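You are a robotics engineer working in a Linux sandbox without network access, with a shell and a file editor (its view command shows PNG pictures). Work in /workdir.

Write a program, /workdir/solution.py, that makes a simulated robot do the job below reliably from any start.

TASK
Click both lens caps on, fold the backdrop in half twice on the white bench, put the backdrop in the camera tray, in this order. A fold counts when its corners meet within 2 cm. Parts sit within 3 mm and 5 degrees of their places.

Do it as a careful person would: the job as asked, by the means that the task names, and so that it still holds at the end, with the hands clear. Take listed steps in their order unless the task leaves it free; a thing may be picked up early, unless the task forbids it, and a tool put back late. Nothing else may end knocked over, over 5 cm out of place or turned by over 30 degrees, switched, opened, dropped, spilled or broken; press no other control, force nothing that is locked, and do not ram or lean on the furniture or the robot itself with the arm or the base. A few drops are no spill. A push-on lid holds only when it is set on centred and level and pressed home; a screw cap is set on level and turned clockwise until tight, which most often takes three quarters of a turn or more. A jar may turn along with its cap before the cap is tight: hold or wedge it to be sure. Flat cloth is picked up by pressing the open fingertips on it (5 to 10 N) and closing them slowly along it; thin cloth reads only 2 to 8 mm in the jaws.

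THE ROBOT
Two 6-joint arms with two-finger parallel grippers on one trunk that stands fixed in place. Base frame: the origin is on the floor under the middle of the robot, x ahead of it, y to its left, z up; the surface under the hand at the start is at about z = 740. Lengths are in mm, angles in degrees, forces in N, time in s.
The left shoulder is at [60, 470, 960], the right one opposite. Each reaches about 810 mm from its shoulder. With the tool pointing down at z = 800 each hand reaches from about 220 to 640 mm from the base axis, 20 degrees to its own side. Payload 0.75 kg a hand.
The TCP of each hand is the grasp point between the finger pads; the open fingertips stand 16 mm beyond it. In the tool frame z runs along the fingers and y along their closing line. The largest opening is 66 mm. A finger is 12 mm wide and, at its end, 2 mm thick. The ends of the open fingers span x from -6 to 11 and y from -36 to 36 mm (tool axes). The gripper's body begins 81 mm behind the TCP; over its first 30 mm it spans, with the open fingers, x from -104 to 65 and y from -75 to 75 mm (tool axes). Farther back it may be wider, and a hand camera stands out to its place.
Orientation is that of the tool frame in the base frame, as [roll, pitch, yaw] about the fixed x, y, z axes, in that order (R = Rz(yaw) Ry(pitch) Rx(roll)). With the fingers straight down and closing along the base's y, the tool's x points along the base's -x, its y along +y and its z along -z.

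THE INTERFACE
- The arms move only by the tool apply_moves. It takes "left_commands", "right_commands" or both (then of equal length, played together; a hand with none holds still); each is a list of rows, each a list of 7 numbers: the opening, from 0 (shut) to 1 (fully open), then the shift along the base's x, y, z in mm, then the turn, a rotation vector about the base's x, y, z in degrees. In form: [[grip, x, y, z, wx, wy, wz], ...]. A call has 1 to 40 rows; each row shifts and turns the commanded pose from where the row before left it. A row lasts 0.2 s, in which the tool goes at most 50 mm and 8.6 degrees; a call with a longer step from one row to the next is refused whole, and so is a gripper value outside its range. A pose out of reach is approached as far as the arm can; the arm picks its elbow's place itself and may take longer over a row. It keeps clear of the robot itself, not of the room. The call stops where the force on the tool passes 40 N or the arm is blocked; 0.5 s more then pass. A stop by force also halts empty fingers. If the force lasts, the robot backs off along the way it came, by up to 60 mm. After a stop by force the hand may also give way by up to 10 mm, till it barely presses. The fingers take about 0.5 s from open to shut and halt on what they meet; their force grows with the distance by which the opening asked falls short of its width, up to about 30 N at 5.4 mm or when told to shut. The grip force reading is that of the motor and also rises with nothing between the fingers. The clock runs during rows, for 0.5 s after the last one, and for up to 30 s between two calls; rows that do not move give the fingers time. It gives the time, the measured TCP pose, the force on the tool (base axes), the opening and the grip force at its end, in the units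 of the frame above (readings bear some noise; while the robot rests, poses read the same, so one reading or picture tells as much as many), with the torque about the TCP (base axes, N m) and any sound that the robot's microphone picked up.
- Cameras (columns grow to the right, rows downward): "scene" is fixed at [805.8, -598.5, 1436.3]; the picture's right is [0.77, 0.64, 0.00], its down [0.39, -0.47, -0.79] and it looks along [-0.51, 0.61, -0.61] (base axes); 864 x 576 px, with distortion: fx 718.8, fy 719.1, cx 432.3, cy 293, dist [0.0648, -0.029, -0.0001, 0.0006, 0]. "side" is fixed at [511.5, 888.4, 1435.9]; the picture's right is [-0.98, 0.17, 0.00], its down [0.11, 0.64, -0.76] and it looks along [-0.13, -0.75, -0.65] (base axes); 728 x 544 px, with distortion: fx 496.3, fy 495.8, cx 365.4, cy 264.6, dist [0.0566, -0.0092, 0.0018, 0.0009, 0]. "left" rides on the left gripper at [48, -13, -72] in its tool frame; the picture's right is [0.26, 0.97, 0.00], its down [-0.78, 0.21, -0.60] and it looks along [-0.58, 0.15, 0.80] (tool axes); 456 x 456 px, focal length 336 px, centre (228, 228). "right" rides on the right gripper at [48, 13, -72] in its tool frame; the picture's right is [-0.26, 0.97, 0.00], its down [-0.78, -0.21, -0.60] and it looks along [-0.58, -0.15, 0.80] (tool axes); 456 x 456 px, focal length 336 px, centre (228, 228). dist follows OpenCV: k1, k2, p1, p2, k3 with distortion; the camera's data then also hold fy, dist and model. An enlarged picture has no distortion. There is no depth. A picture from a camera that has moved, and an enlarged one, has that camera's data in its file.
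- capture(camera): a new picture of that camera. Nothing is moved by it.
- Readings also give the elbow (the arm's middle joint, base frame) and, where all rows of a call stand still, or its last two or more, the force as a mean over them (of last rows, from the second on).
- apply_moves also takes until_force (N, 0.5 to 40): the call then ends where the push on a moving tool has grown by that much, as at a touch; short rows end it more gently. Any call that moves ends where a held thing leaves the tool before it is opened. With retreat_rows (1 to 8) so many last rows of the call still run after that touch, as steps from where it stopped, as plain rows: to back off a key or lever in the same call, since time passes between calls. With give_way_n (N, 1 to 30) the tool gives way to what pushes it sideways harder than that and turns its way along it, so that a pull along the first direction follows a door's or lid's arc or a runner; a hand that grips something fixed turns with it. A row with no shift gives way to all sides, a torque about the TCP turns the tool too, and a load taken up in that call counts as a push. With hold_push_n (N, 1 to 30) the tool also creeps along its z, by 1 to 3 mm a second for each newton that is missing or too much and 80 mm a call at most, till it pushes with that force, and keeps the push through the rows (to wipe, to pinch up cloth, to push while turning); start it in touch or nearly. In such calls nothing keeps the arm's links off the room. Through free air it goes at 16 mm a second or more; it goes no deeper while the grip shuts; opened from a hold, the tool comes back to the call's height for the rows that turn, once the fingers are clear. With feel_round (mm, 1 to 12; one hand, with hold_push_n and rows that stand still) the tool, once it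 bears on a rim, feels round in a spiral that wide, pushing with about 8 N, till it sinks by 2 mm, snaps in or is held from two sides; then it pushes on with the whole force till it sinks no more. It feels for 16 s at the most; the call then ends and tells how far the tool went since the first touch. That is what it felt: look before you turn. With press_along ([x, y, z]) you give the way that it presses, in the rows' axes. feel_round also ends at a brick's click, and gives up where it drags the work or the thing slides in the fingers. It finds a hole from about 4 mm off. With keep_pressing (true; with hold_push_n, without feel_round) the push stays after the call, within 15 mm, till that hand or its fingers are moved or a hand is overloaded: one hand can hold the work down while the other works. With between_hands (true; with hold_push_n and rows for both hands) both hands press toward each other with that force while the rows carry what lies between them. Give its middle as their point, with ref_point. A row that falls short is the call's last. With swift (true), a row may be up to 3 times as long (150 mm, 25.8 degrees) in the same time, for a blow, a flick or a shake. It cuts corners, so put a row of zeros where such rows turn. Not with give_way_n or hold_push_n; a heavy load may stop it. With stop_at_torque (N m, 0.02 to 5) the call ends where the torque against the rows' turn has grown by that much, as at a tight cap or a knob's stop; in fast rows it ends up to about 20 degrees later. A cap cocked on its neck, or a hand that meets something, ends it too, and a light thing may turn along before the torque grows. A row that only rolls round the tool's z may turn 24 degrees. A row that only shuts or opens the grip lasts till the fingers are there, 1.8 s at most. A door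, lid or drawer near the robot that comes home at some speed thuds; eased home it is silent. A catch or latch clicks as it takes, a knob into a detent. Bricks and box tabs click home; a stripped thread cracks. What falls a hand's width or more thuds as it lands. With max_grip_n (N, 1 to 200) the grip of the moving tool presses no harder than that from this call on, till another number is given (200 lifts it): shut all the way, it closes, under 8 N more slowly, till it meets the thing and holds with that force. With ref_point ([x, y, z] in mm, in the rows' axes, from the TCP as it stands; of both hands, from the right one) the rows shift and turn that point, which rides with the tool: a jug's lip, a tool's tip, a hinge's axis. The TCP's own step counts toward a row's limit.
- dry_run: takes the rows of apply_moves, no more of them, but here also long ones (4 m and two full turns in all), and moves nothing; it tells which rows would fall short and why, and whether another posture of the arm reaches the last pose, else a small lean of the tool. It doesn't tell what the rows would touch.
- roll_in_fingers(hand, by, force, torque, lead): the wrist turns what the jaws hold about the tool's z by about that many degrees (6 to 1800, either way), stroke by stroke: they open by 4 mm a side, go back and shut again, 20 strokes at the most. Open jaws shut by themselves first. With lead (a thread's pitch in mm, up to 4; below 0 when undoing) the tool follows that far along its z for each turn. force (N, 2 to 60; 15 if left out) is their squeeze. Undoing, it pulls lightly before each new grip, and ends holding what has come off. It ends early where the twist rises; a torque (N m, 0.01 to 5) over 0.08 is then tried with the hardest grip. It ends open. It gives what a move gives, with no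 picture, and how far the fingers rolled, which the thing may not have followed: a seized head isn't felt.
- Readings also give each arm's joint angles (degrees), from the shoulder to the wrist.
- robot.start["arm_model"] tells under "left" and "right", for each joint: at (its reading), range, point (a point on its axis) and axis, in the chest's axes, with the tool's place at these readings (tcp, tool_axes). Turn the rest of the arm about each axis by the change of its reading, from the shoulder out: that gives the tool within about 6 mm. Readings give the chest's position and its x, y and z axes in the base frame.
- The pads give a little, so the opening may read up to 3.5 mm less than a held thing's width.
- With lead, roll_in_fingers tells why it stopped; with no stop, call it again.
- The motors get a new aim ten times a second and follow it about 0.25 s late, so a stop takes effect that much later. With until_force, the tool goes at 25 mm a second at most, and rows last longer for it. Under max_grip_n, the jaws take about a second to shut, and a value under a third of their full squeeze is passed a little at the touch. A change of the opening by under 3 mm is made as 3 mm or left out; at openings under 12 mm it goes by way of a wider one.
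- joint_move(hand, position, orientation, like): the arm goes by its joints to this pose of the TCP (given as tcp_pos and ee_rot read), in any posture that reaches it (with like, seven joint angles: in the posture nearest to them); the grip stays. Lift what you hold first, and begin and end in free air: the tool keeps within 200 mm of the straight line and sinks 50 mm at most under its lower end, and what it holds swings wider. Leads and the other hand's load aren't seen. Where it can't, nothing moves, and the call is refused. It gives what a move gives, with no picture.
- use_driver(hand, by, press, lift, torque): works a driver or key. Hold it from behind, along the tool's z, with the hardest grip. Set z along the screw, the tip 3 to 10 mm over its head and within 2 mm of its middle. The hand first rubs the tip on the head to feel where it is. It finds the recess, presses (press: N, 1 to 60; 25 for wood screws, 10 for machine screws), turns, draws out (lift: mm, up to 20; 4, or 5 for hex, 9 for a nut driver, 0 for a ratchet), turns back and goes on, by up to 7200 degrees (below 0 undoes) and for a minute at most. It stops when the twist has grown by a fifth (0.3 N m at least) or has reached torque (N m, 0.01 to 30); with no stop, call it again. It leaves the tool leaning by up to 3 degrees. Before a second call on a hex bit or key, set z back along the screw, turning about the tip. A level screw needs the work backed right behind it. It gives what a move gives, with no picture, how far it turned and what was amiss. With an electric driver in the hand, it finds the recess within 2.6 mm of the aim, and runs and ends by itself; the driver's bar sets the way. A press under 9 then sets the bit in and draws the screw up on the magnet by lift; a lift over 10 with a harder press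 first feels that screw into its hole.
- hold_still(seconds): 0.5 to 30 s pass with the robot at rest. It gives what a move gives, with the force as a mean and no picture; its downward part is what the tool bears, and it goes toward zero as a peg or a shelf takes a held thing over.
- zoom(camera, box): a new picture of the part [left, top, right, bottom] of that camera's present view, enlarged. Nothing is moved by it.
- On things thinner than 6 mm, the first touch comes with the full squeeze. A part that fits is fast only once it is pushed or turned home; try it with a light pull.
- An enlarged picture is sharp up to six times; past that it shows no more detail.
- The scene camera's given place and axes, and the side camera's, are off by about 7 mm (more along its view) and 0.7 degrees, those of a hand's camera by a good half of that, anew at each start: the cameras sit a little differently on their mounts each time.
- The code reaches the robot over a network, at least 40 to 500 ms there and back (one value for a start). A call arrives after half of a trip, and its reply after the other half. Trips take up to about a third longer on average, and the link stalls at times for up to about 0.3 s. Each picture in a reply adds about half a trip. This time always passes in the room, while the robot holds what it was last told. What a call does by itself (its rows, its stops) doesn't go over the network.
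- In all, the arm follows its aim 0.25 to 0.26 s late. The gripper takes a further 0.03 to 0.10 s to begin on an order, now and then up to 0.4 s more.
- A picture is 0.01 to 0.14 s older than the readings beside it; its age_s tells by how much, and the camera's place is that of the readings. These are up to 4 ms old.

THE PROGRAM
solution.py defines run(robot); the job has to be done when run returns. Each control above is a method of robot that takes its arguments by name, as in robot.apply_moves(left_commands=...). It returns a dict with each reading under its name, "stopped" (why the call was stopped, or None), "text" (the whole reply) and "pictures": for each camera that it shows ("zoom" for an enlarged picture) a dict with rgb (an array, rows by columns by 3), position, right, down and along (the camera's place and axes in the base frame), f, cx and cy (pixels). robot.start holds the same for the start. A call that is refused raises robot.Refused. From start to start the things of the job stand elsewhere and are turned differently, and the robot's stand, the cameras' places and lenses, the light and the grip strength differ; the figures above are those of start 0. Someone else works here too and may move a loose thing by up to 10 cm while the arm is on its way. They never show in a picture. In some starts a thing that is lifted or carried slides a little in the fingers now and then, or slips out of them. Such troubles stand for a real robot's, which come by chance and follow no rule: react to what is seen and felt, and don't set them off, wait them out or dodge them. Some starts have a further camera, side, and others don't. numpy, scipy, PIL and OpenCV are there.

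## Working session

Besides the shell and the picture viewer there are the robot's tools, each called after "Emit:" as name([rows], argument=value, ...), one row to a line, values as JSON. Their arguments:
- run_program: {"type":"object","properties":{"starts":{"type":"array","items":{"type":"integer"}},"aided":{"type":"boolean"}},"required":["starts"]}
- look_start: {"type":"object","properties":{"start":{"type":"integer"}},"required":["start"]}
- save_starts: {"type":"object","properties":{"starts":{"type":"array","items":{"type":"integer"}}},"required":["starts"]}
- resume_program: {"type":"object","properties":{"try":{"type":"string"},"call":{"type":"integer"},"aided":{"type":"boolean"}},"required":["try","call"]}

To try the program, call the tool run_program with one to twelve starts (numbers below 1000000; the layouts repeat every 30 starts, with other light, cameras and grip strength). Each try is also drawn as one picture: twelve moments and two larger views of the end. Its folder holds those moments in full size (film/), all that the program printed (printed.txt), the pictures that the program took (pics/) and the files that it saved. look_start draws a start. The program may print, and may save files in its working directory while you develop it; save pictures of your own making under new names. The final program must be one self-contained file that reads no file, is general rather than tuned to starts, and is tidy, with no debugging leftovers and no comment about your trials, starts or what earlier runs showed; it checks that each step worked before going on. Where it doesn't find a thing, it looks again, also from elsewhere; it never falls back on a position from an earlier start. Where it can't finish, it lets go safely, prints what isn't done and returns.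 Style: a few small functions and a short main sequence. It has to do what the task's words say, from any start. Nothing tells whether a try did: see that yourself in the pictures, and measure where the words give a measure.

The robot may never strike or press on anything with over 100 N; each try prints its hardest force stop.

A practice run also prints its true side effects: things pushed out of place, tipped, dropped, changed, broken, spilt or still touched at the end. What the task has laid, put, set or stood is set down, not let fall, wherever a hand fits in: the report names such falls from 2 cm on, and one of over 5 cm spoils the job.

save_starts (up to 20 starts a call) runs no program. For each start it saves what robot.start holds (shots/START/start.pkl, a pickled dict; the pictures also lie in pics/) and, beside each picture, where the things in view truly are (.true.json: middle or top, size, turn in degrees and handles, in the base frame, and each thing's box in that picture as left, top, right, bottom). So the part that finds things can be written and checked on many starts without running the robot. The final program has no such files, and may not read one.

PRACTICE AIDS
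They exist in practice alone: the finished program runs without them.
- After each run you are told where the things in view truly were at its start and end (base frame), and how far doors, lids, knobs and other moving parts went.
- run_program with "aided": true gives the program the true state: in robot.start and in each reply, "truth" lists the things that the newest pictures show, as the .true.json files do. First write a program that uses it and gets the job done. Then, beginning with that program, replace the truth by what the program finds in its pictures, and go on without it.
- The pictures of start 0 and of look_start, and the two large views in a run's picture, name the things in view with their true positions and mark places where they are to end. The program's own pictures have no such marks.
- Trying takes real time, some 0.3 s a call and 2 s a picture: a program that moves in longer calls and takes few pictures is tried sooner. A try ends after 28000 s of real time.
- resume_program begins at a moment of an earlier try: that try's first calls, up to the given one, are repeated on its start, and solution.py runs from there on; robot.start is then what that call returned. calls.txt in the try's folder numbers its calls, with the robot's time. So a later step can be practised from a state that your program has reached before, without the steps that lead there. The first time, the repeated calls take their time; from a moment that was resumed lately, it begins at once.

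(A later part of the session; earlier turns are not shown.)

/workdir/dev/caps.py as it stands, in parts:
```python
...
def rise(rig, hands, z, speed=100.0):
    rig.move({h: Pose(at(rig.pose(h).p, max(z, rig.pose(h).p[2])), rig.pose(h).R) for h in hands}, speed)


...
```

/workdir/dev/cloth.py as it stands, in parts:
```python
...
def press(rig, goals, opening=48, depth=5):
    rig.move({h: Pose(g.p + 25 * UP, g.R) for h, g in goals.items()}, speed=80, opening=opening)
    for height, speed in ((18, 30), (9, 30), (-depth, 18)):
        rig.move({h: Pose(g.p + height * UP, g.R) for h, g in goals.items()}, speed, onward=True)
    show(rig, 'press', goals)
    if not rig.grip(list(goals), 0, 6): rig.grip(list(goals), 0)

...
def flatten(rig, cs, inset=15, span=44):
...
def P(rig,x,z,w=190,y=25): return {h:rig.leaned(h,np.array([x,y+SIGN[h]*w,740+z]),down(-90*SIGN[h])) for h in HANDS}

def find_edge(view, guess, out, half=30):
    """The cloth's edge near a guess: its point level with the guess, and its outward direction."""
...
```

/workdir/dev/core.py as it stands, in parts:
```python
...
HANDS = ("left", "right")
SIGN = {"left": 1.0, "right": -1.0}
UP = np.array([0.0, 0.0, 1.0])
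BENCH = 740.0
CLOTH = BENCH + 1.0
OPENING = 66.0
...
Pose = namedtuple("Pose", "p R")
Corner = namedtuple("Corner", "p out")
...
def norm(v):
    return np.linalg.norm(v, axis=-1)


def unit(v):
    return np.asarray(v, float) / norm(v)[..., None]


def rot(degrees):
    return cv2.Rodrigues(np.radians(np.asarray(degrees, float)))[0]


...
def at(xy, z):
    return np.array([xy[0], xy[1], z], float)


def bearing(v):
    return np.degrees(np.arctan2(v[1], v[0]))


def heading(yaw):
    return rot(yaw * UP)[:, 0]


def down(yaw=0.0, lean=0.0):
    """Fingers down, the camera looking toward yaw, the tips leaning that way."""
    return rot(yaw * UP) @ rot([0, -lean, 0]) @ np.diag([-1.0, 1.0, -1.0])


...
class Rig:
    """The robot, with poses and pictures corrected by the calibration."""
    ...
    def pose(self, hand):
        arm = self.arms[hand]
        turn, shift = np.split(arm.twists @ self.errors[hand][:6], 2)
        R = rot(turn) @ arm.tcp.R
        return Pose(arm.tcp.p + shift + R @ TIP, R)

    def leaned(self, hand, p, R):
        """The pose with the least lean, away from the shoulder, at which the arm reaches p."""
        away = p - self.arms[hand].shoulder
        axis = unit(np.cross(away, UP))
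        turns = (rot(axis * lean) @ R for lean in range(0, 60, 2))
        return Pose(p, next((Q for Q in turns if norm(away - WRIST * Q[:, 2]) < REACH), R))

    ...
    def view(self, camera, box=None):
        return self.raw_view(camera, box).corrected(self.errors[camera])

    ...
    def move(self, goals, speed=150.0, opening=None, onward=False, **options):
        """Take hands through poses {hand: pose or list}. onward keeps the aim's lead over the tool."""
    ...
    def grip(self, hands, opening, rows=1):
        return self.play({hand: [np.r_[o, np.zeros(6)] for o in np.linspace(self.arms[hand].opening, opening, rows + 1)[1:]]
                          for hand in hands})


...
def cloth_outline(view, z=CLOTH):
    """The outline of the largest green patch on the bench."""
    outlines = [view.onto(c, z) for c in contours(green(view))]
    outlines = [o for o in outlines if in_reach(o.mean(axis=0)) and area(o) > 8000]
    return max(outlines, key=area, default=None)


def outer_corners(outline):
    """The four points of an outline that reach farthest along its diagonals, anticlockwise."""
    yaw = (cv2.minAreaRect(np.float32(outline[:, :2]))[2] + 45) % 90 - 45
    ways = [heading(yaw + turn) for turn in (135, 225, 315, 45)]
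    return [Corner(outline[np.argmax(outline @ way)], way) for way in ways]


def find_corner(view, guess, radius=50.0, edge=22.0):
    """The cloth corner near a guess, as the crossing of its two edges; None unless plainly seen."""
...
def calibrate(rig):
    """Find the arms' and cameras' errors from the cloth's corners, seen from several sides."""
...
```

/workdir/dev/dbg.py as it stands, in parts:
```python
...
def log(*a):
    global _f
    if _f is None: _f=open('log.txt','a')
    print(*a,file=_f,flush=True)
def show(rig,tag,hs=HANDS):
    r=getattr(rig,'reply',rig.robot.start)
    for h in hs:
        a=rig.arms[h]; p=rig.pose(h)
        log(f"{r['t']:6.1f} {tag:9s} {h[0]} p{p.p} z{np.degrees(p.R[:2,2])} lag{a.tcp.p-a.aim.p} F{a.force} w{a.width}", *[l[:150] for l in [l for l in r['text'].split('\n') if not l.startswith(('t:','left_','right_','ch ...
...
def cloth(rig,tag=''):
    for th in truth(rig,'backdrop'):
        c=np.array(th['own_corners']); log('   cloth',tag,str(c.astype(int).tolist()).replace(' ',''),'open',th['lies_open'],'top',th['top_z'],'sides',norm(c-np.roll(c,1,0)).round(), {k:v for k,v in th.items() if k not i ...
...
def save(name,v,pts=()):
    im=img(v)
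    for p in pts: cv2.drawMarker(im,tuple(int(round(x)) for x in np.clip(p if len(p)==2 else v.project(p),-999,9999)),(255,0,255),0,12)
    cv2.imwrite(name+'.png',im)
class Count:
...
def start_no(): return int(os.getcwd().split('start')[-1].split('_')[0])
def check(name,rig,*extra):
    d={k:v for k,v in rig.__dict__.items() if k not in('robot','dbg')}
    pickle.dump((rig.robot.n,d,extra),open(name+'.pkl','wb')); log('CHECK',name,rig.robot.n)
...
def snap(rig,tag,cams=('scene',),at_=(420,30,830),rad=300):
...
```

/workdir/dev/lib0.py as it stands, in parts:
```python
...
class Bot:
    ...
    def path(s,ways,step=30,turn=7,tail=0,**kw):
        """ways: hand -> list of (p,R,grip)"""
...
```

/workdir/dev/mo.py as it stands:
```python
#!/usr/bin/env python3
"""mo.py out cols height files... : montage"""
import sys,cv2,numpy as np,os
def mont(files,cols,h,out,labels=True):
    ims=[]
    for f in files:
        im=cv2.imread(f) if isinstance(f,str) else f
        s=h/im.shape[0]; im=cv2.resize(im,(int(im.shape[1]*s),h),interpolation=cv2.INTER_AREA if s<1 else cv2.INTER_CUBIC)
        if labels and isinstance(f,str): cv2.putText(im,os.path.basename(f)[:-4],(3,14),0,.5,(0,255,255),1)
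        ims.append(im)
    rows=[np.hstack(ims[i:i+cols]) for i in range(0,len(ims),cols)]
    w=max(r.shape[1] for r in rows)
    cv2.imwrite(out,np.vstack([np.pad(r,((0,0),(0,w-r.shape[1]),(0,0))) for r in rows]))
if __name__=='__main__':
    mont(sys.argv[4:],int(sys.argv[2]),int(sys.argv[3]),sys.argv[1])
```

```bash
cd /workdir; cat dev/caps.py; cat dev/cloth.py; cat dev/dbg.py; cat solution.py
```

```text
from core import *
from dbg import log, show, save

CAP_RADIUS, CAP_HEIGHT = 20.3, 15.0
GLASS_RADIUS, GLASS = 13.5, BENCH + 86.0


def red(view):
    r, g, b = np.moveaxis(view.rgb, 2, 0)
    return (r - np.maximum(g, b)) / (r + 0.05) > 0.17


def blue(view):
    r, g, b = np.moveaxis(view.rgb, 2, 0)
    return (b - r) / (b + 0.08) > 0.24


def fit_round(view, pixels, radius, height, top, play):
    """The middle of the top of an upright round thing with this outline; its top lies about play off top."""
    if len(pixels) < 15:
        return None
    pixels = pixels[::len(pixels) // 100 + 1]
    guess = view.onto(pixels, top).mean(axis=0)
    grain = 0.3 + norm(guess - view.origin) / view.f

    def misfit(x):
        a, b = (view.onto(pixels, z)[:, :2] - x[:2] for z in (x[2], x[2] - height))
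        share = np.clip(np.sum(a * (a - b), axis=1) / norm(a - b) ** 2, 0, 1)
        gaps = (norm(a + share[:, None] * (b - a)) - x[3]) / grain
        return np.r_[gaps / (1 + gaps ** 2) ** 0.25, (x[2] - top) / play, (x[3] - radius) / grain * 2]

    fit = least_squares(misfit, np.r_[guess, radius], max_nfev=30)
    good = view.onto(pixels, fit.x[2])[abs(fit.fun[:-2]) < 1]
    fits = len(good) > 0.7 * len(pixels) and area(good) > radius ** 2 and norm(fit.fun[-2:]) < 4
    return fit.x[:3] if fits and in_reach(fit.x) else None


def find_caps(view, top=BENCH + CAP_HEIGHT, play=2.0):
    clear = ~ndimage.binary_dilation((view.rgb[..., 0] < 0.4) & ~red(view), iterations=3, border_value=1)
    found = [fit_round(view, c[clear[c[:, 1], c[:, 0]]], CAP_RADIUS, CAP_HEIGHT, top, play) for c in contours(red(view))]
    return [p for p in found if p is not None]


def find_lenses(view, play=2.0):
    found = [fit_round(view, c, GLASS_RADIUS, 0.1, GLASS, play) for c in contours(blue(view))]
    return [p for p in found if p is not None]


def nearest(points, guess, within):
    return min((p for p in points if norm((p - guess)[:2]) < within), key=lambda p: norm(p - guess), default=None)


def cap_yaw(cap, low, tall):
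    """The hand's yaw that keeps fingers and camera farthest from the low and the tall things round a cap."""
    def room(yaw):
        ahead, aside = heading(yaw)[:2], heading(yaw + 90)[:2]
        tips = cap[:2] + np.outer([-36, -25, 25, 36], aside)
        bulk = cap[:2] + np.r_[np.outer([-65, -35, 35, 65], aside), np.outer([-45, -80], ahead)]
        gaps = [norm(p[:2] - tips).min() - 6 for p in low] + [norm(p[:2] - bulk).min() - 45 for p in tall]
        return min(gaps + [25]) - 0.05 * abs(yaw)
    return max(range(-90, 91, 10), key=room)


def close_up(rig, hand, point, radius):
    return rig.view(hand, rig.box(rig.view(hand), point, radius))


def lower(rig, goals, heights, speed=30.0):
    """Come down over the goals in stages: joints that keep their direction keep their lag, so it can be taken up."""
    for stage, height in enumerate(heights):
        rig.move({hand: Pose(g.p + height * UP, g.R) for hand, g in goals.items()}, speed, onward=stage > 0)
        log('      lower', height, *[rig.pose(h).p - g.p for h, g in goals.items()])


def rise(rig, hands, z, speed=100.0):
    rig.move({h: Pose(at(rig.pose(h).p, max(z, rig.pose(h).p[2])), rig.pose(h).R) for h in hands}, speed)


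def search(rig, find, count):
    """Look over the bench with the hand cameras, from one place after another, till so many things are found."""
    found = []
    for x, y, yaw in ((330, 250, 0), (330, 130, 0), (430, 300, 0), (380, 170, 50), (400, 350, -50)):
        rig.move({h: Pose(np.array([x, SIGN[h] * y, BENCH + 240]), down(SIGN[h] * yaw, -10)) for h in HANDS},
                 speed=200, opening=OPENING)
        for hand in HANDS[::-1]:
            found += [p for p in find(rig.view(hand)) if nearest(found, p, 30) is None]
            if len(found) >= count:
                return found
    return found


def locate_lenses(rig):
    """The hand that is to cap the lenses, and their places as that hand sees them, the nearer one first."""
    lenses = sorted(search(rig, find_lenses, 2), key=lambda p: p[0])
    if len(lenses) != 2:
        raise Trouble("the two lenses were not found")
    hand = min(HANDS, key=lambda h: norm(rig.arms[h].shoulder - lenses[0]))
    for i, lens in enumerate(lenses):
        rig.move({hand: Pose(lens + 35 * UP, down())})
        seen = nearest(find_lenses(close_up(rig, hand, lens, 35)), lens, 20)
        lenses[i] = lens if seen is None else seen
    return hand, lenses


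def pick_cap(rig, hand, lenses):
    """Take a loose cap from the bench; where it stood, or None if the hand came up empty."""
    def loose(view):
        return [p for p in find_caps(view) if nearest(lenses, p, 450) is not None]

    caps = search(rig, loose, 1)
    if not caps:
        raise Trouble("no loose lens cap was found")
    cap = min(caps, key=lambda p: norm(p - lenses[0]))
    rig.move({hand: Pose(cap + [-10, 0, 150], down())})
    view = rig.view(hand)
    others = [view.onto(c[::4], BENCH + 8) for c in contours(green(view) | red(view))]
    cap = nearest(loose(view), cap, 120)
    if cap is None:
        return None
    R = down(cap_yaw(cap, [p for points in others for p in points if norm(p - cap) > 35], lenses))
    rig.move({hand: [Pose(at(cap, GLASS + 40), R), Pose(at(cap, BENCH + 35), R)]}, speed=100)
    cap = nearest(find_caps(close_up(rig, hand, cap, 40)), cap, 15)
    if cap is not None:
        lower(rig, {hand: Pose(at(cap, BENCH + 3), R)}, (20, 12, 0), speed=20)
        rig.grip([hand], 0, rows=4); show(rig, 'grip', [hand])
    rise(rig, [hand], GLASS + 50)
    return Pose(at(cap, BENCH + 3), R) if cap is not None and holds_cap(rig, hand) else None


def holds_cap(rig, hand):
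    return abs(rig.arms[hand].width - 2 * CAP_RADIUS) < 4


def press_cap(rig, hand, lens):
    """Set the held cap on a lens and press it home; true if it clicked."""
    for _ in range(3):
        rig.move({hand: Pose(lens + 50 * UP, down())}, speed=100)
        lower(rig, {hand: Pose(lens, down())}, (32,))
        tips = rig.pose(hand).p
        top = nearest(find_caps(close_up(rig, hand, tips + 10 * UP, 35), tips[2] + 10, 5.0), tips, 15)
        log('   held', None if top is None else top - tips)
        if top is None or not holds_cap(rig, hand):
            return False
        goal = Pose(lens + CAP_HEIGHT * UP - (top - tips), down())
        for height in (17, 9, 2):
            rig.move({hand: Pose(goal.p + height * UP, goal.R)}, 30, onward=True); log('      lower', height, rig.pose(hand).p - goal.p)
        if norm((rig.pose(hand).p - goal.p)[:2]) < 2:
            break
    rig.play({hand: [np.zeros(7)] * 8}, hold_push_n=20, feel_round=5)
    log('   feel', rig.pose(hand).p - goal.p, [l for l in rig.reply['text'].split('\n') if 'heard' in l or 'went' in l])
    return "snap" in rig.reply["text"]


def cap_lenses(rig):
    hand, lenses = locate_lenses(rig)
    for lens in lenses:
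        for _ in range(4):
            place = pick_cap(rig, hand, lenses)
            clicked = place is not None and press_cap(rig, hand, lens)
            if not clicked and holds_cap(rig, hand):
                rise(rig, [hand], GLASS + 50)
                rig.move({hand: [Pose(at(place.p, GLASS + 45), place.R), Pose(place.p + 20 * UP, place.R)]}, speed=100)
                lower(rig, {hand: place}, (10, -2), speed=20)
            rig.grip([hand], 56, rows=2)
            rise(rig, [hand], GLASS + 50, speed=60)
            if clicked and nearest(find_caps(close_up(rig, hand, lens, 40), GLASS + 2, 4.0), lens, 4) is not None:
                break
            log('   RETRY cap')
        else:
            raise Trouble("a lens cap would not click on")
from caps import *
from dbg import log, show, save, snap, cloth, truth

def press(rig, goals, opening=48, depth=5):
    rig.move({h: Pose(g.p + 25 * UP, g.R) for h, g in goals.items()}, speed=80, opening=opening)
    for height, speed in ((18, 30), (9, 30), (-depth, 18)):
        rig.move({h: Pose(g.p + height * UP, g.R) for h, g in goals.items()}, speed, onward=True)
    show(rig, 'press', goals)
    if not rig.grip(list(goals), 0, 6): rig.grip(list(goals), 0)

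def rel(rig,tag):
    T=cloth(rig,tag); log('   REL',tag,T[0]-rig.pose('left').p,T[1]-rig.pose('right').p,'diag',norm(T[0]-T[2]).round(),norm(T[1]-T[3]).round())

def flatten(rig, cs, inset=15, span=44):
    cor=dict(left=cs[0],right=cs[1]); op=span+6
    def gp(h,c):
        s=SIGN[h]; b=bearing(c.out); top=heading(b+s*135); side=heading(b-s*135)
        return Pose(c.p+(span-op/2)*side+inset*top,down(bearing(top)))
    rig.move({h:Pose(gp(h,c).p+80*UP,gp(h,c).R) for h,c in cor.items()},opening=OPENING)
    V={h:rig.view(h) for h in HANDS}
    cor={h:find_corner(V[h],c) or c for h,c in cor.items()}
    g={h:gp(h,c) for h,c in cor.items()}
    for h in HANDS: save('c_'+h,V[h],[cor[h].p]+[g[h].p+g[h].R[:,1]*s*op/2 for s in (-1,1)]); log('corner',cor[h].p,bearing(cor[h].out))
    press(rig,g,op); snap(rig,'cshut',HANDS)
    rig.move({h:Pose(v.p+80*UP,v.R) for h,v in g.items()},speed=80); show(rig,'up'); rel(rig,'up'); snap(rig,'cup',HANDS)
    w=200-inset
    rig.move(P(rig,480,260,w-20),speed=150); rig.move(P(rig,560,335,w),speed=100);  rig.move(P(rig,625,320,w),speed=80); show(rig,'hang'); rel(rig,'hang')
    rig.move(P(rig,510,250,w),speed=120); cloth(rig)
    rig.move(P(rig,340,70,w),speed=120); cloth(rig)
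    rig.move(P(rig,255,25,w),speed=60); show(rig,'low'); rel(rig,'low'); snap(rig,'clow',HANDS)
    rig.grip(HANDS,50,2)
    rise(rig,HANDS,900); snap(rig,'flat',('scene',),(400,20,760),300); rel(rig,'flat')

def P(rig,x,z,w=190,y=25): return {h:rig.leaned(h,np.array([x,y+SIGN[h]*w,740+z]),down(-90*SIGN[h])) for h in HANDS}

def find_edge(view, guess, out, half=30):
    """The cloth's edge near a guess: its point level with the guess, and its outward direction."""
    along = np.cross(UP, out); covered = hidden(view)
    points = np.concatenate([view.onto(c[~covered[c[:, 1], c[:, 0]]], guess[2]) for c in contours(green(view))] + [np.zeros((0, 3))]) - guess
    points = points[(abs(points @ along) < half) & (abs(points @ out) < 40)]
    if len(points) < 15: return None
    slope, offset = np.polyfit(points @ along, points @ out, 1)
    return Corner(guess + offset * out, unit(out - slope * along))
import sys,time,pickle,os
from core import *
np.set_printoptions(precision=1,suppress=True,linewidth=220)
_f=None
def log(*a):
    global _f
    if _f is None: _f=open('log.txt','a')
    print(*a,file=_f,flush=True)
def show(rig,tag,hs=HANDS):
    r=getattr(rig,'reply',rig.robot.start)
    for h in hs:
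        a=rig.arms[h]; p=rig.pose(h)
        log(f"{r['t']:6.1f} {tag:9s} {h[0]} p{p.p} z{np.degrees(p.R[:2,2])} lag{a.tcp.p-a.aim.p} F{a.force} w{a.width}", *[l[:150] for l in [l for l in r['text'].split('\n') if not l.startswith(('t:','left_','right_','chest','left joints','right joints','stops so'))]])
def truth(rig,name):
    r=getattr(rig,'reply',rig.robot.start)
    return [t for t in r.get('truth',[]) if t['name']==name]
def cloth(rig,tag=''):
    for th in truth(rig,'backdrop'):
        c=np.array(th['own_corners']); log('   cloth',tag,str(c.astype(int).tolist()).replace(' ',''),'open',th['lies_open'],'top',th['top_z'],'sides',norm(c-np.roll(c,1,0)).round(), {k:v for k,v in th.items() if k not in('name','own_corners','corners','lies_open','top_z','box','centre')} or ''); return c
def img(v): return np.ascontiguousarray((np.clip(v.rgb,0,1.15)[...,::-1]*220).astype(np.uint8))
def save(name,v,pts=()):
    im=img(v)
    for p in pts: cv2.drawMarker(im,tuple(int(round(x)) for x in np.clip(p if len(p)==2 else v.project(p),-999,9999)),(255,0,255),0,12)
    cv2.imwrite(name+'.png',im)
class Count:
    def __init__(s,robot,n=0): s._r=robot; s.n=n; s.start=robot.start; s.Refused=robot.Refused
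    def __getattr__(s,k):
        f=getattr(s._r,k)
        def g(**kw): s.n+=1; return f(**kw)
        return g
def start_no(): return int(os.getcwd().split('start')[-1].split('_')[0])
def check(name,rig,*extra):
    d={k:v for k,v in rig.__dict__.items() if k not in('robot','dbg')}
    pickle.dump((rig.robot.n,d,extra),open(name+'.pkl','wb')); log('CHECK',name,rig.robot.n)
def restore(robot,path):
    n,d,extra=pickle.load(open('/workdir/runs/'+path+'.pkl','rb')); rig=Rig.__new__(Rig); rig.__dict__.update(d); rig.robot=Count(robot,n); return (rig,)+tuple(extra)
_n=[0]
def snap(rig,tag,cams=('scene',),at_=(420,30,830),rad=300):
    _n[0]+=1
    for c in cams:
        if c in HANDS: v=rig.view(c)
        else:
            if not hasattr(rig,'whole'): rig.whole={}
            if c not in rig.whole: rig.errors.setdefault(c,np.zeros(12)); rig.whole[c]=rig.view(c)
            v=rig.view(c,rig.box(rig.whole[c],np.array(at_,float),rad))
        save(f's{_n[0]:02d}_{tag}_{c[:2]}',v)
    cloth(rig,tag)
import sys; sys.path.insert(0,'/workdir/dev')
from dbg import *
from cloth import *
VAR={2:(7,-1),4:(7,1),7:(12,-1),10:(12,1),13:(30,-1),17:(30,1)}
def run(robot):
    inset,way=VAR[start_no()]; log(inset,way)
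    rig=Rig(Count(robot)); cs=calibrate(rig); check('cal',rig,cs)
    flatten(rig,cs,inset)
    T=cloth(rig); check('flat',rig)
    far=dict(left=T[3],right=T[2]); u=unit(at(T[3]-T[2],0)); back=np.cross(UP,u)
    rig.move({h:rig.leaned(h,at(far[h]+30*back+SIGN[h]*u*10,860),down(-90*SIGN[h])) for h in HANDS},opening=OPENING)
    g={}
    for h in HANDS:
        v=rig.view(h); c=find_corner(v,Corner(at(far[h],CLOTH),heading(45*SIGN[h]))); save('corner'+h,v); log('far corner',c and c.p-far[h])
        far[h]=c.p if c else at(far[h],CLOTH)
        g[h]=Pose(far[h]+169*back-18*u*SIGN[h],down(bearing(-u*SIGN[h])))
    rig.move({h:Pose(v.p+70*UP,v.R) for h,v in g.items()})
    for h in HANDS:
        out=u*SIGN[h]; e=find_edge(rig.view(h),far[h]+169*back,out); log('edge',e.p-far[h]-169*back,bearing(e.out)-bearing(out)); g[h]=Pose(e.p-18*out,g[h].R)
    press(rig,g,48,6); show(rig,'shut'); log('   off',*[rig.pose(h).p-g[h].p for h in HANDS]); snap(rig,'shut',HANDS)
    rig.move({h:Pose(v.p+80*UP,v.R) for h,v in g.items()},speed=80); show(rig,'up'); cloth(rig)
    x0=520 if way<0 else 270; X=lambda d:x0+way*d
    rig.move(P(rig,400,190,184),speed=80); rig.move(P(rig,X(0),185,184),speed=80); show(rig,'hang'); snap(rig,'hang2',('scene',),(x0,20,850),300)
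    T=cloth(rig); log('HANG',T[0]-T[3],T[1]-T[2])
    rig.move(P(rig,X(90),120,184),speed=100); cloth(rig)
    rig.move(P(rig,X(185),30,184),speed=80); rig.move(P(rig,X(215),15,184),speed=40); show(rig,'low'); cloth(rig)
    rig.grip(HANDS,30,2); cloth(rig)
    rise(rig,HANDS,860); snap(rig,'fold1',('scene',),(400,20,760),260)
    T=cloth(rig); log('RES',inset,way,T[0]-T[3],T[1]-T[2]); check('fold1',rig)
```

```bash
cd /workdir/runs; for s in 2 4 7 10; do echo == $s; grep -v "^ *[0-9.]* \(press\|shut\|low\|hang\|up\) " 016_start$s/log.txt | cut -c1-200; done; ls 016_start2
```

```text
== 2
7 -1
CHECK cal 18
corner [360.  156.  740.9] 137.47314278758094
corner [ 411.4 -119.9  741. ] -117.93052148676455
   cloth cshut [[372,152,741],[425,-107,748],[640,-97,741],[595,191,741]] open 0.54 top 783.0 sides [226. 264. 215. 291.] 
   cloth up [[363,163,806],[412,-117,805],[645,-99,741],[600,194,741]] open 0.58 top 820.0 sides [248. 284. 242. 296.] 
   REL up [-9.8  4.3 -0.7] [-7.1 -1.8  3.2] diag 390.0 369.0
   cloth cup [[363,163,806],[412,-117,805],[645,-99,741],[600,194,741]] open 0.58 top 820.0 sides [248. 284. 242. 296.] 
   cloth hang [[611,213,1064],[608,-167,1065],[583,-180,762],[621,213,763]] open 0.1 top 1079.0 sides [301. 380. 304. 395.] 
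   REL hang [-9.5  0.1 -2.7] [-10.5  -3.1   1.7] diag 496.0 486.0
   cloth  [[504,218,992],[503,-166,997],[577,-191,741],[600,210,741]] open 0.32 top 1008.0 sides [269. 384. 268. 402.] 
   cloth  [[329,220,809],[330,-167,814],[582,-190,741],[597,209,741]] open 0.83 top 826.0 sides [277. 387. 263. 399.] 
   cloth low [[244,221,767],[244,-169,770],[542,-186,741],[545,215,741]] open 0.93 top 781.0 sides [302. 390. 300. 401.] 
   REL low [-9.3  5.6 -1. ] [-6.8 -1.8  3.6] diag 505.0 489.0
   cloth clow [[244,221,767],[244,-169,770],[542,-186,741],[545,215,741]] open 0.93 top 781.0 sides [302. 390. 300. 401.] 
   cloth flat [[239,209,709],[241,-170,716],[541,-187,741],[540,214,741]] open 0.96 top 745.0 sides [303. 379. 302. 401.] 
   cloth flat [[239,209,709],[241,-170,716],[541,-187,741],[540,214,741]] open 0.96 top 745.0 sides [303. 379. 302. 401.] 
   REL flat [ -10.2  -17.9 -188.4] [  -5.1    1.9 -178.8] diag 499.0 487.0
   cloth  [[239,209,709],[241,-170,716],[541,-187,741],[540,214,741]] open 0.96 top 745.0 sides [303. 379. 302. 401.] 
CHECK flat 43
far corner [9.6 5.2 0. ]
far corner [9. 5. 0.]
edge [ 0. -8.  0.] -0.20150075108114152
edge [ 0.  -0.1  0. ] -2.534001265418283
   off [ 1.6 -4.6  1.4] [3. 3. 3.]
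   cloth shut [[236,217,729],[239,-174,732],[523,-188,741],[521,214,741]] open 0.9 top 760.0 sides [285. 391. 284. 402.] 
   cloth  [[251,217,741],[246,-173,741],[480,-189,741],[485,211,741]] open 0.73 top 825.0 sides [234. 390. 235. 400.] 
   cloth hang2 [[505,230,779],[520,-163,777],[520,-179,775],[512,220,771]] open 0.09 top 940.0 sides [ 15. 393.  16. 399.] 
   cloth  [[505,230,779],[520,-163,777],[520,-179,775],[512,220,771]] open 0.09 top 940.0 sides [ 15. 393.  16. 399.] 
HANG [-7. 10.  8.] [ 0. 16.  2.]
   cloth  [[472,231,741],[493,-168,743],[498,-178,745],[498,222,741]] open 0.31 top 865.0 sides [ 28. 400.  11. 400.] 
   cloth  [[429,231,741],[437,-168,746],[439,-177,749],[443,219,742]] open 0.51 top 768.0 sides [ 18. 399.  10. 396.] 
   cloth  [[428,231,741],[437,-168,746],[438,-177,748],[443,219,742]] open 0.53 top 760.0 sides [ 19. 399.   9. 396.] 
   cloth fold1 [[428,231,741],[437,-168,746],[438,-177,748],[443,219,742]] open 0.53 top 758.0 sides [ 19. 399.   9. 396.] 
   cloth  [[428,231,741],[437,-168,746],[438,-177,748],[443,219,742]] open 0.53 top 758.0 sides [ 19. 399.   9. 396.] 
RES 7 -1 [-15.  12.  -1.] [-1.  9. -2.]
CHECK fold1 66
== 4
7 1
CHECK cal 18
corner [349.3 152.8 740.9] 137.59412287705138
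corner [ 404.1 -122.7  740.8] -117.91462877197431
   cloth cshut [[368,152,741],[423,-111,741],[640,-97,741],[596,192,741]] open 0.55 top 783.0 sides [231. 269. 217. 292.] 
   cloth up [[361,161,807],[413,-121,797],[645,-99,741],[599,194,741]] open 0.59 top 822.0 sides [249. 287. 240. 297.] 
   REL up [ 1.7  6.6 -0.9] [ 0.7 -3.6 -3.1] diag 391.0 370.0
   cloth cup [[361,161,807],[413,-121,797],[645,-99,741],[599,194,741]] open 0.59 top 822.0 sides [249. 287. 240. 297.] 
   cloth hang [[625,219,1055],[621,-167,1050],[612,-180,751],[641,218,756]] open 0.1 top 1071.0 sides [299. 386. 299. 399.] 
   REL hang [ 3.7  4.6 -5.2] [ 2.  -4.1 -6.3] diag 502.0 485.0
   cloth  [[511,220,996],[511,-169,990],[602,-185,741],[612,212,741]] open 0.35 top 1011.0 sides [274. 389. 266. 397.] 
   cloth  [[339,222,811],[336,-170,803],[601,-186,741],[608,212,741]] open 0.85 top 825.0 sides [278. 392. 273. 398.] 
   cloth low [[255,225,767],[251,-168,761],[523,-203,741],[556,198,741]] open 0.92 top 781.0 sides [303. 393. 275. 402.] 
   REL low [ 1.2  7.2 -0.6] [-0.8 -1.8 -2.9] diag 506.0 477.0
   cloth clow [[255,225,767],[251,-168,761],[523,-203,741],[556,198,741]] open 0.92 top 781.0 sides [303. 393. 275. 402.] 
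   cloth flat [[238,227,722],[242,-155,699],[521,-203,741],[555,198,741]] open 0.96 top 745.0 sides [319. 383. 286. 402.] 
   cloth flat [[238,227,722],[242,-155,699],[521,-203,741],[555,198,741]] open 0.96 top 745.0 sides [319. 383. 286. 402.] 
   REL flat [  -8.3    5.4 -175.7] [  -3.2   14.7 -192.1] diag 515.0 474.0
   cloth  [[238,227,722],[242,-155,699],[521,-203,741],[555,198,741]] open 0.96 top 745.0 sides [319. 383. 286. 402.] 
CHECK flat 43
far corner [-2.   0.7  0. ]
far corner [1.6 2.6 0. ]
edge [-0.5 -5.9  0. ] -0.9154995560526942
edge [-0.1 -1.   0. ] -2.6894872201476545
   off [ 1.5 -2.5  0.8] [3.  6.4 3.2]
   cloth shut [[246,233,741],[242,-156,716],[501,-199,741],[535,202,741]] open 0.89 top 759.0 sides [291. 390. 264. 402.] 
   cloth  [[272,230,741],[238,-156,729],[457,-196,741],[490,202,741]] open 0.71 top 826.0 sides [220. 388. 223. 399.] 
   cloth hang2 [[262,238,780],[264,-153,769],[264,-168,769],[264,224,772]] open 0.08 top 940.0 sides [ 16. 391.  15. 392.] 
   cloth  [[262,238,780],[264,-153,769],[264,-168,769],[264,224,772]] open 0.08 top 940.0 sides [ 16. 391.  15. 392.] 
HANG [-2. 14.  8.] [ 0. 15.  0.]
   cloth  [[311,234,743],[307,-154,741],[319,-169,741],[321,224,741]] open 0.18 top 880.0 sides [ 14. 388.  19. 393.] 
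   cloth  [[336,238,741],[327,-157,741],[339,-171,741],[341,226,741]] open 0.49 top 773.0 sides [ 13. 395.  18. 397.] 
   cloth  [[337,241,741],[329,-156,741],[340,-169,741],[342,228,741]] open 0.53 top 757.0 sides [ 14. 397.  17. 397.] 
   cloth fold1 [[337,241,741],[329,-156,741],[340,-169,741],[342,228,741]] open 0.53 top 757.0 sides [ 14. 397.  17. 397.] 
   cloth  [[337,241,741],[329,-156,741],[340,-169,741],[342,228,741]] open 0.53 top 757.0 sides [ 14. 397.  17. 397.] 
RES 7 1 [-5. 13.  0.] [-11.  13.   0.]
CHECK fold1 66
== 7
12 -1
CHECK cal 18
corner [349.3 156.7 740.9] 137.86996427175697
corner [ 404.2 -120.3  740.7] -117.45573341971101
   cloth cshut [[374,152,741],[425,-111,752],[641,-98,741],[598,193,741]] open 0.54 top 783.0 sides [228. 268. 217. 294.] 
   cloth up [[367,158,805],[418,-118,810],[646,-100,741],[605,199,741]] open 0.57 top 821.0 sides [250. 281. 239. 302.] 
   REL up [ 0.9  9.4 -1.9] [  2.5 -10.8   6.9] diag 385.0 374.0
   cloth cup [[367,158,805],[418,-118,810],[646,-100,741],[605,199,741]] open 0.57 top 821.0 sides [250. 281. 239. 302.] 
   cloth hang [[632,212,1051],[621,-172,1064],[641,-161,762],[630,232,802]] open 0.12 top 1078.0 sides [250. 384. 303. 395.] 
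   REL hang [ 4.7  6.5 -7.3] [ -4.4 -15.4   1.5] diag 472.0 482.0
   cloth  [[516,217,995],[514,-172,1002],[619,-163,741],[525,217,741]] open 0.28 top 1013.0 sides [254. 389. 281. 391.] 
   cloth  [[347,219,805],[341,-171,817],[617,-163,741],[525,218,741]] open 0.76 top 827.0 sides [189. 390. 286. 392.] 
   cloth low [[260,222,762],[255,-171,773],[543,-186,741],[543,215,741]] open 0.9 top 783.0 sides [284. 393. 290. 401.] 
   REL low [ 1.8 10.6 -2.1] [-0.4 -9.5  8.5] diag 497.0 483.0
   cloth clow [[260,222,762],[255,-171,773],[543,-186,741],[543,215,741]] open 0.9 top 783.0 sides [284. 393. 290. 401.] 
   cloth flat [[242,216,714],[229,-167,719],[541,-186,741],[543,215,741]] open 0.95 top 750.0 sides [302. 383. 313. 401.] 
   cloth flat [[242,216,714],[229,-167,719],[541,-186,741],[543,215,741]] open 0.95 top 750.0 sides [302. 383. 313. 401.] 
   REL flat [ -15.1    2.8 -181.2] [ -25.3   -5.7 -175.3] diag 502.0 495.0
   cloth  [[242,216,714],[229,-167,719],[541,-186,741],[543,215,741]] open 0.95 top 750.0 sides [302. 383. 313. 401.] 
CHECK flat 44
far corner [-2.2  4.4  0. ]
far corner [1.7 5.6 0. ]
edge [-0.  -6.5  0. ] 0.9101050752064168
edge [0.  0.6 0. ] -3.2541398386780855
   off [ 4.  -4.   1.8] [4.9 1.8 2.8]
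   cloth shut [[236,222,735],[242,-172,747],[525,-187,741],[526,215,741]] open 0.91 top 757.0 sides [290. 394. 283. 402.] 
   cloth  [[251,223,741],[255,-169,747],[489,-183,741],[488,217,741]] open 0.74 top 824.0 sides [237. 392. 234. 400.] 
   cloth hang2 [[533,232,779],[517,-161,782],[531,-176,778],[541,223,775]] open 0.09 top 941.0 sides [ 13. 393.  21. 399.] 
   cloth  [[533,232,779],[517,-161,782],[531,-176,778],[541,223,775]] open 0.09 top 941.0 sides [ 13. 393.  21. 399.] 
HANG [-8.  9.  4.] [-14.  15.   4.]
   cloth  [[499,233,741],[505,-160,748],[517,-172,747],[519,222,741]] open 0.3 top 863.0 sides [ 23. 393.  17. 394.] 
   cloth  [[449,233,741],[450,-162,748],[450,-174,748],[460,221,742]] open 0.5 top 766.0 sides [ 16. 395.  12. 395.] 
   cloth  [[448,232,741],[450,-163,747],[451,-175,748],[459,220,742]] open 0.53 top 758.0 sides [ 16. 395.  12. 395.] 
   cloth fold1 [[448,232,741],[450,-163,747],[451,-175,748],[459,220,742]] open 0.53 top 757.0 sides [ 16. 395.  12. 395.] 
   cloth  [[448,232,741],[450,-163,747],[451,-175,748],[459,220,742]] open 0.53 top 757.0 sides [ 16. 395.  12. 395.] 
RES 12 -1 [-11.  12.  -1.] [-1. 12. -1.]
CHECK fold1 67
== 10
12 1
CHECK cal 18
corner [351.4 151.7 741.3] 137.43994307890657
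corner [ 404.6 -121.8  741. ] -117.86080622842367
   cloth cshut [[370,151,743],[420,-104,747],[642,-98,741],[594,190,741]] open 0.55 top 783.0 sides [227. 260. 222. 292.] 
   cloth up [[362,155,813],[408,-114,806],[653,-100,741],[601,195,741]] open 0.62 top 826.0 sides [253. 273. 254. 300.] 
   REL up [-1.8  9.9  3.9] [-1.6 -0.6  6.4] diag 394.0 370.0
   cloth cup [[362,155,813],[408,-114,806],[653,-100,741],[601,195,741]] open 0.62 top 826.0 sides [253. 273. 254. 300.] 
   cloth hang [[619,215,1068],[616,-164,1063],[626,-191,766],[641,206,767]] open 0.11 top 1081.0 sides [302. 379. 298. 397.] 
   REL hang [-1.8  7.6  1.5] [-4.4 -3.1  4.8] diag 506.0 474.0
   cloth  [[505,219,1000],[505,-163,995],[590,-193,741],[606,205,741]] open 0.34 top 1013.0 sides [278. 382. 270. 398.] 
   cloth  [[334,222,815],[333,-164,813],[590,-193,741],[602,205,741]] open 0.84 top 828.0 sides [279. 386. 268. 398.] 
   cloth low [[251,224,771],[251,-164,769],[525,-203,741],[551,198,741]] open 0.92 top 785.0 sides [303. 388. 278. 402.] 
   REL low [-1.2 11.2  2.5] [-0.9  0.8  5.7] diag 508.0 471.0
   cloth clow [[251,224,771],[251,-164,769],[525,-203,741],[551,198,741]] open 0.92 top 785.0 sides [303. 388. 278. 402.] 
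   cloth flat [[244,209,710],[243,-164,702],[526,-203,741],[547,198,741]] open 0.95 top 745.0 sides [305. 373. 288. 402.] 
   cloth flat [[244,209,710],[243,-164,702],[526,-203,741],[547,198,741]] open 0.95 top 745.0 sides [305. 373. 288. 402.] 
   REL flat [  -0.4   -8.5 -186.2] [  -0.6    8.4 -189. ] diag 500.0 474.0
   cloth  [[244,209,710],[243,-164,702],[526,-203,741],[547,198,741]] open 0.95 top 745.0 sides [305. 373. 288. 402.] 
CHECK flat 43
far corner [ 0.6 -0.3  0. ]
far corner [0.9 3.5 0. ]
edge [-0.4 -6.9  0. ] -0.4719472254409709
edge [-0.1 -1.5  0. ] -2.7956843314059654
   off [ 1.3 -2.1 -0.9] [4.6 3.7 0.2]
   cloth shut [[239,220,738],[243,-169,721],[509,-202,741],[529,199,741]] open 0.9 top 761.0 sides [291. 389. 269. 401.] 
   cloth  [[255,216,741],[242,-172,727],[466,-205,741],[489,195,741]] open 0.74 top 826.0 sides [235. 388. 227. 401.] 
   cloth hang2 [[259,231,777],[262,-162,770],[261,-178,771],[273,222,771]] open 0.09 top 938.0 sides [ 18. 393.  16. 400.] 
   cloth  [[259,231,777],[262,-162,770],[261,-178,771],[273,222,771]] open 0.09 top 938.0 sides [ 18. 393.  16. 400.] 
HANG [-14.   9.   6.] [ 1. 16. -1.]
   cloth  [[312,229,741],[311,-157,741],[316,-176,741],[317,221,741]] open 0.2 top 882.0 sides [  9. 386.  20. 397.] 
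   cloth  [[333,231,741],[328,-164,741],[341,-177,741],[346,223,741]] open 0.49 top 776.0 sides [ 15. 395.  18. 400.] 
   cloth  [[333,231,741],[329,-164,741],[342,-177,741],[346,223,741]] open 0.53 top 758.0 sides [ 15. 395.  18. 400.] 
   cloth fold1 [[333,231,741],[329,-164,741],[342,-177,741],[346,223,741]] open 0.53 top 758.0 sides [ 15. 395.  18. 400.] 
   cloth  [[333,231,741],[329,-164,741],[342,-177,741],[346,223,741]] open 0.53 top 758.0 sides [ 15. 395.  18. 400.] 
RES 12 1 [-13.   8.   0.] [-13.  13.   0.]
CHECK fold1 66
c_left.png
c_right.png
cal.pkl
calls.txt
cornerleft.png
cornerright.png
film
film.png
flat.pkl
fold1.pkl
log.txt
pics
printed.txt
s01_cshut_le.png
s01_cshut_ri.png
s02_cup_le.png
s02_cup_ri.png
s03_clow_le.png
s03_clow_ri.png
s04_flat_sc.png
s05_shut_le.png
s05_shut_ri.png
s06_hang2_sc.png
s07_fold1_sc.png
solution.py
```

```bash
cd /workdir/runs; python3 ../dev/mo.py /tmp/m.png 3 420 016_start2/s04_flat_sc.png 016_start2/s06_hang2_sc.png 016_start2/s07_fold1_sc.png 016_start4/s04_flat_sc.png 016_start4/s06_hang2_sc.png 016_start4/s07_fold1_sc.png
```

```text
(no output)
```

View /tmp/m.png

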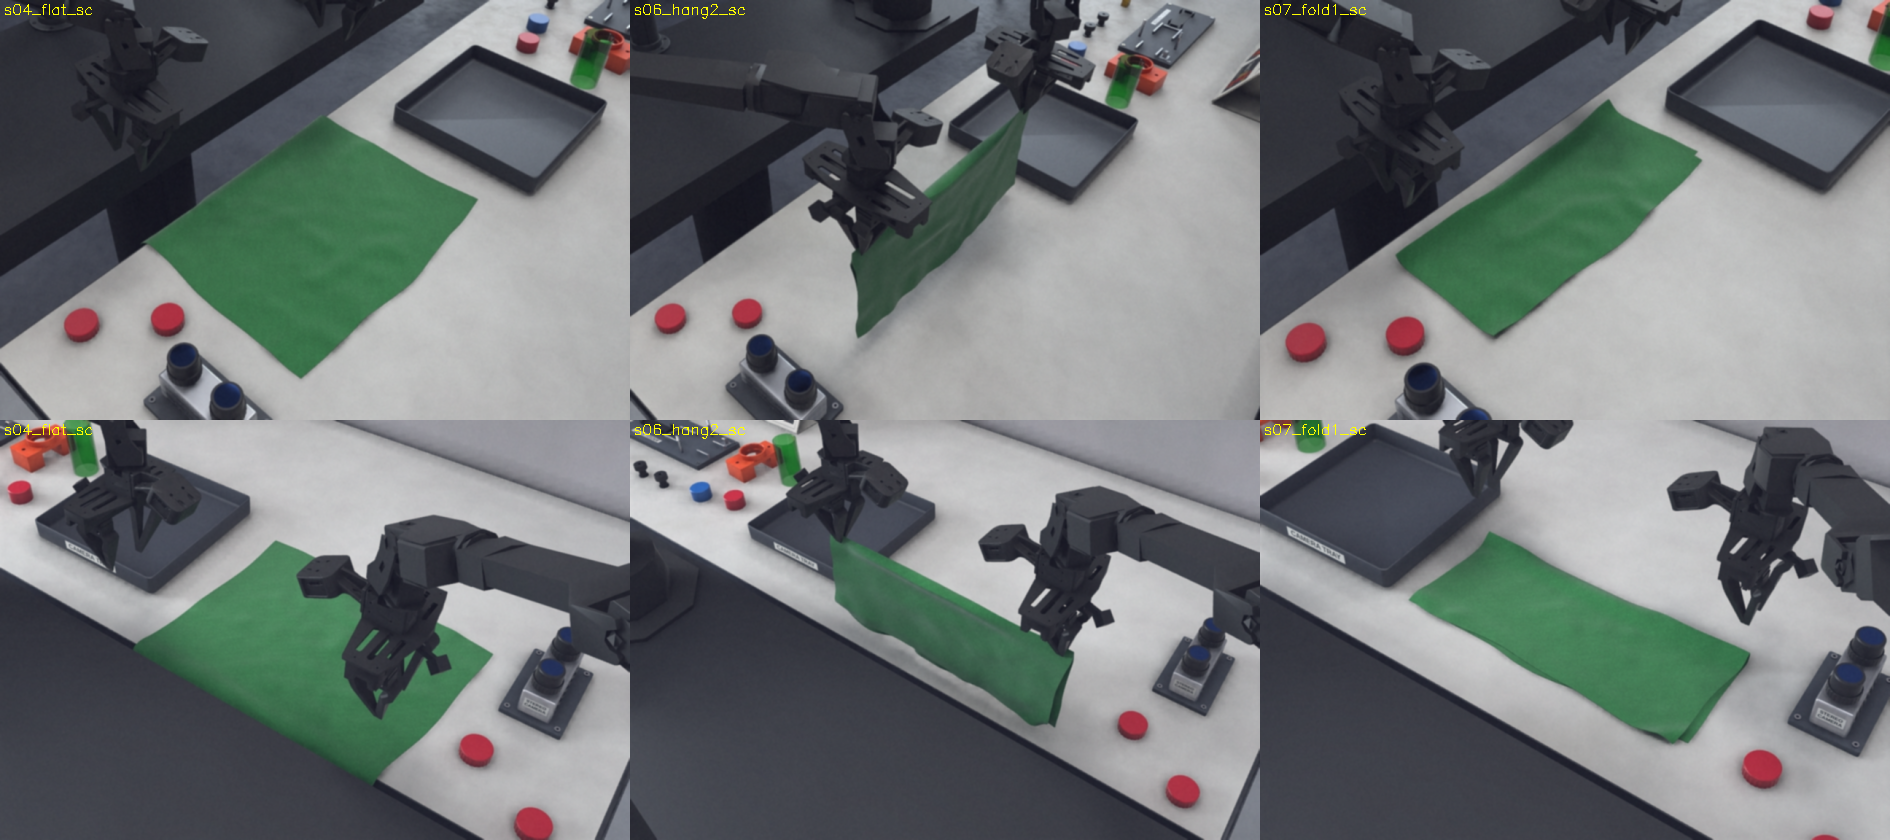

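```bash
cd /workdir
cat >> dev/cloth.py <<'E'

def survey(rig, middle, tag='sv'):
    """Outline of the cloth from both hand cameras."""
    rig.move({h: Pose(at(middle + [-90, SIGN[h] * 135, 0], BENCH + 200), down(0)) for h in HANDS}, speed=200, opening=OPENING)
    V = {h: rig.view(h) for h in HANDS}
    pts = np.concatenate([o for o in (cloth_outline(v) for v in V.values()) if o is not None])
    cs = outer_corners(pts)
    out = []
    for c, h in zip(cs, ('left', 'right', 'right', 'left')):
        f = find_corner(V[h], c); out.append(f or c); log('   survey', c.p, f and f.p)
    for h in HANDS: save(tag + '_' + h, V[h], [c.p for c in out])
    return out

def fold1(rig, yc=45, depth=169):
    T=cloth(rig)
    far=dict(left=T[3],right=T[2]); u=unit(at(T[3]-T[2],0)); back=np.cross(UP,u)
    rig.move({h:rig.leaned(h,at(far[h]+30*back+SIGN[h]*u*10,860),down(-90*SIGN[h])) for h in HANDS},opening=OPENING)
    g={}
    for h in HANDS:
        v=rig.view(h); c=find_corner(v,Corner(at(far[h],CLOTH),heading(45*SIGN[h]))); save('corner'+h,v); log('far corner',c and c.p-far[h])
        far[h]=c.p if c else at(far[h],CLOTH)
        g[h]=Pose(far[h]+depth*back-18*u*SIGN[h],down(bearing(-u*SIGN[h])))
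    rig.move({h:Pose(v.p+70*UP,v.R) for h,v in g.items()})
    for h in HANDS:
        out=u*SIGN[h]; e=find_edge(rig.view(h),far[h]+depth*back,out); g[h]=Pose(e.p-18*out,g[h].R)
    press(rig,g,48,6); show(rig,'shut'); log('   off',*[rig.pose(h).p-g[h].p for h in HANDS])
    rig.move({h:Pose(v.p+80*UP,v.R) for h,v in g.items()},speed=80); show(rig,'up')
    x0=525; X=lambda d:x0-d
    rig.move(P(rig,400,190,184,yc),speed=80); rig.move(P(rig,X(0),185,184,yc),speed=80); show(rig,'hang')
    T=cloth(rig); log('HANG',T[0]-T[3],T[1]-T[2])
    rig.move(P(rig,X(90),120,184,yc),speed=100)
    rig.move(P(rig,X(185),30,184,yc),speed=80); rig.move(P(rig,X(215),15,184,yc),speed=40); show(rig,'low')
    rig.grip(HANDS,30,2)
    rise(rig,HANDS,860); snap(rig,'fold1',('scene',),(380,45,760),260)
    T=cloth(rig); log('RES1',T[0]-T[3],T[1]-T[2])

def spread(T): return max(norm(a-b) for a in T for b in T).round(1)

def fold2(rig, leans=(30,-5), op=48, inset=18, way=-1):
    cs=survey(rig,np.array([360,45,740.]))
    near,far=(cs[0].p+cs[1].p)/2,(cs[2].p+cs[3].p)/2
    u=unit(cs[0].p+cs[3].p-cs[1].p-cs[2].p); v=np.cross(u,UP); log('strip',near,far,bearing(v), 'truth mid',cloth(rig).mean(0))
    mid=(near+far)/2; w=(far-near)@v/2-inset
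    g=dict(right=Pose(mid-w*v,down(bearing(v),leans[0])),left=Pose(mid+w*v,down(bearing(v),leans[1])))
    rig.move({'right':Pose(g['right'].p+60*UP,g['right'].R),'left':Pose(g['left'].p+[0,120,120],g['left'].R)}); show(rig,'pre')
    rig.move({'left':Pose(g['left'].p+60*UP,g['left'].R)}); show(rig,'pre'); snap(rig,'pre2',('scene',),(380,45,800),260)
    press(rig,g,op,6); show(rig,'shut'); log('   off',*[rig.pose(h).p-g[h].p for h in HANDS]); snap(rig,'shut2',('scene',),(380,45,800),260)
    def Q(c,turn,z):
        R=rot(turn*UP); return {h:Pose(at(c,BENCH+z)+R@(g[h].p-mid),R@g[h].R) for h in HANDS}
    rig.move(Q(mid,0,80),speed=80); show(rig,'up'); cloth(rig)
    rig.move(Q(mid,0,215),speed=80); show(rig,'up'); snap(rig,'hang2a',('scene',),(380,45,850),260)
    t=90-bearing(v); x0=500 if way<0 else 260; X=lambda d:np.array([x0+way*d,70,0.])
    rig.move({h:[Q(mid+(X(0)-mid)*k/4,t*k/4,215)[h] for k in range(1,5)] for h in HANDS},speed=60); show(rig,'turned'); snap(rig,'hang2b',('scene',),(x0,70,850),260)
    T=cloth(rig); log('HANG2',spread(T),(T-T.mean(0)).round().tolist())
    rig.move(Q(X(100),t,135),speed=100); cloth(rig)
    rig.move(Q(X(200),t,35),speed=80); rig.move(Q(X(225),t,18),speed=40); show(rig,'low'); cloth(rig)
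    rig.grip(HANDS,30,2); cloth(rig)
    rise(rig,HANDS,880); rig.move({h:Pose(np.array([300,SIGN[h]*230,950.]),down()) for h in HANDS}); snap(rig,'fold2',('scene',),(400,70,750),180)
    T=cloth(rig); log('RES2',spread(T),(T-T.mean(0)).round().tolist())
E
cat > solution.py <<'E'
import sys; sys.path.insert(0,'/workdir/dev')
from dbg import *
from cloth import *
VAR={2:((30,-5),48,18,-1),4:((35,-10),48,18,-1),7:((25,-10),60,18,-1),10:((30,-10),36,18,1)}
def run(robot):
    var=VAR[start_no()]; log(var)
    rig=Rig(Count(robot)); cs=calibrate(rig)
    flatten(rig,cs,9); check('flat',rig)
    fold1(rig); check('fold1',rig)
    fold2(rig,*var); check('fold2',rig)
E
```

```text
(no output)
```

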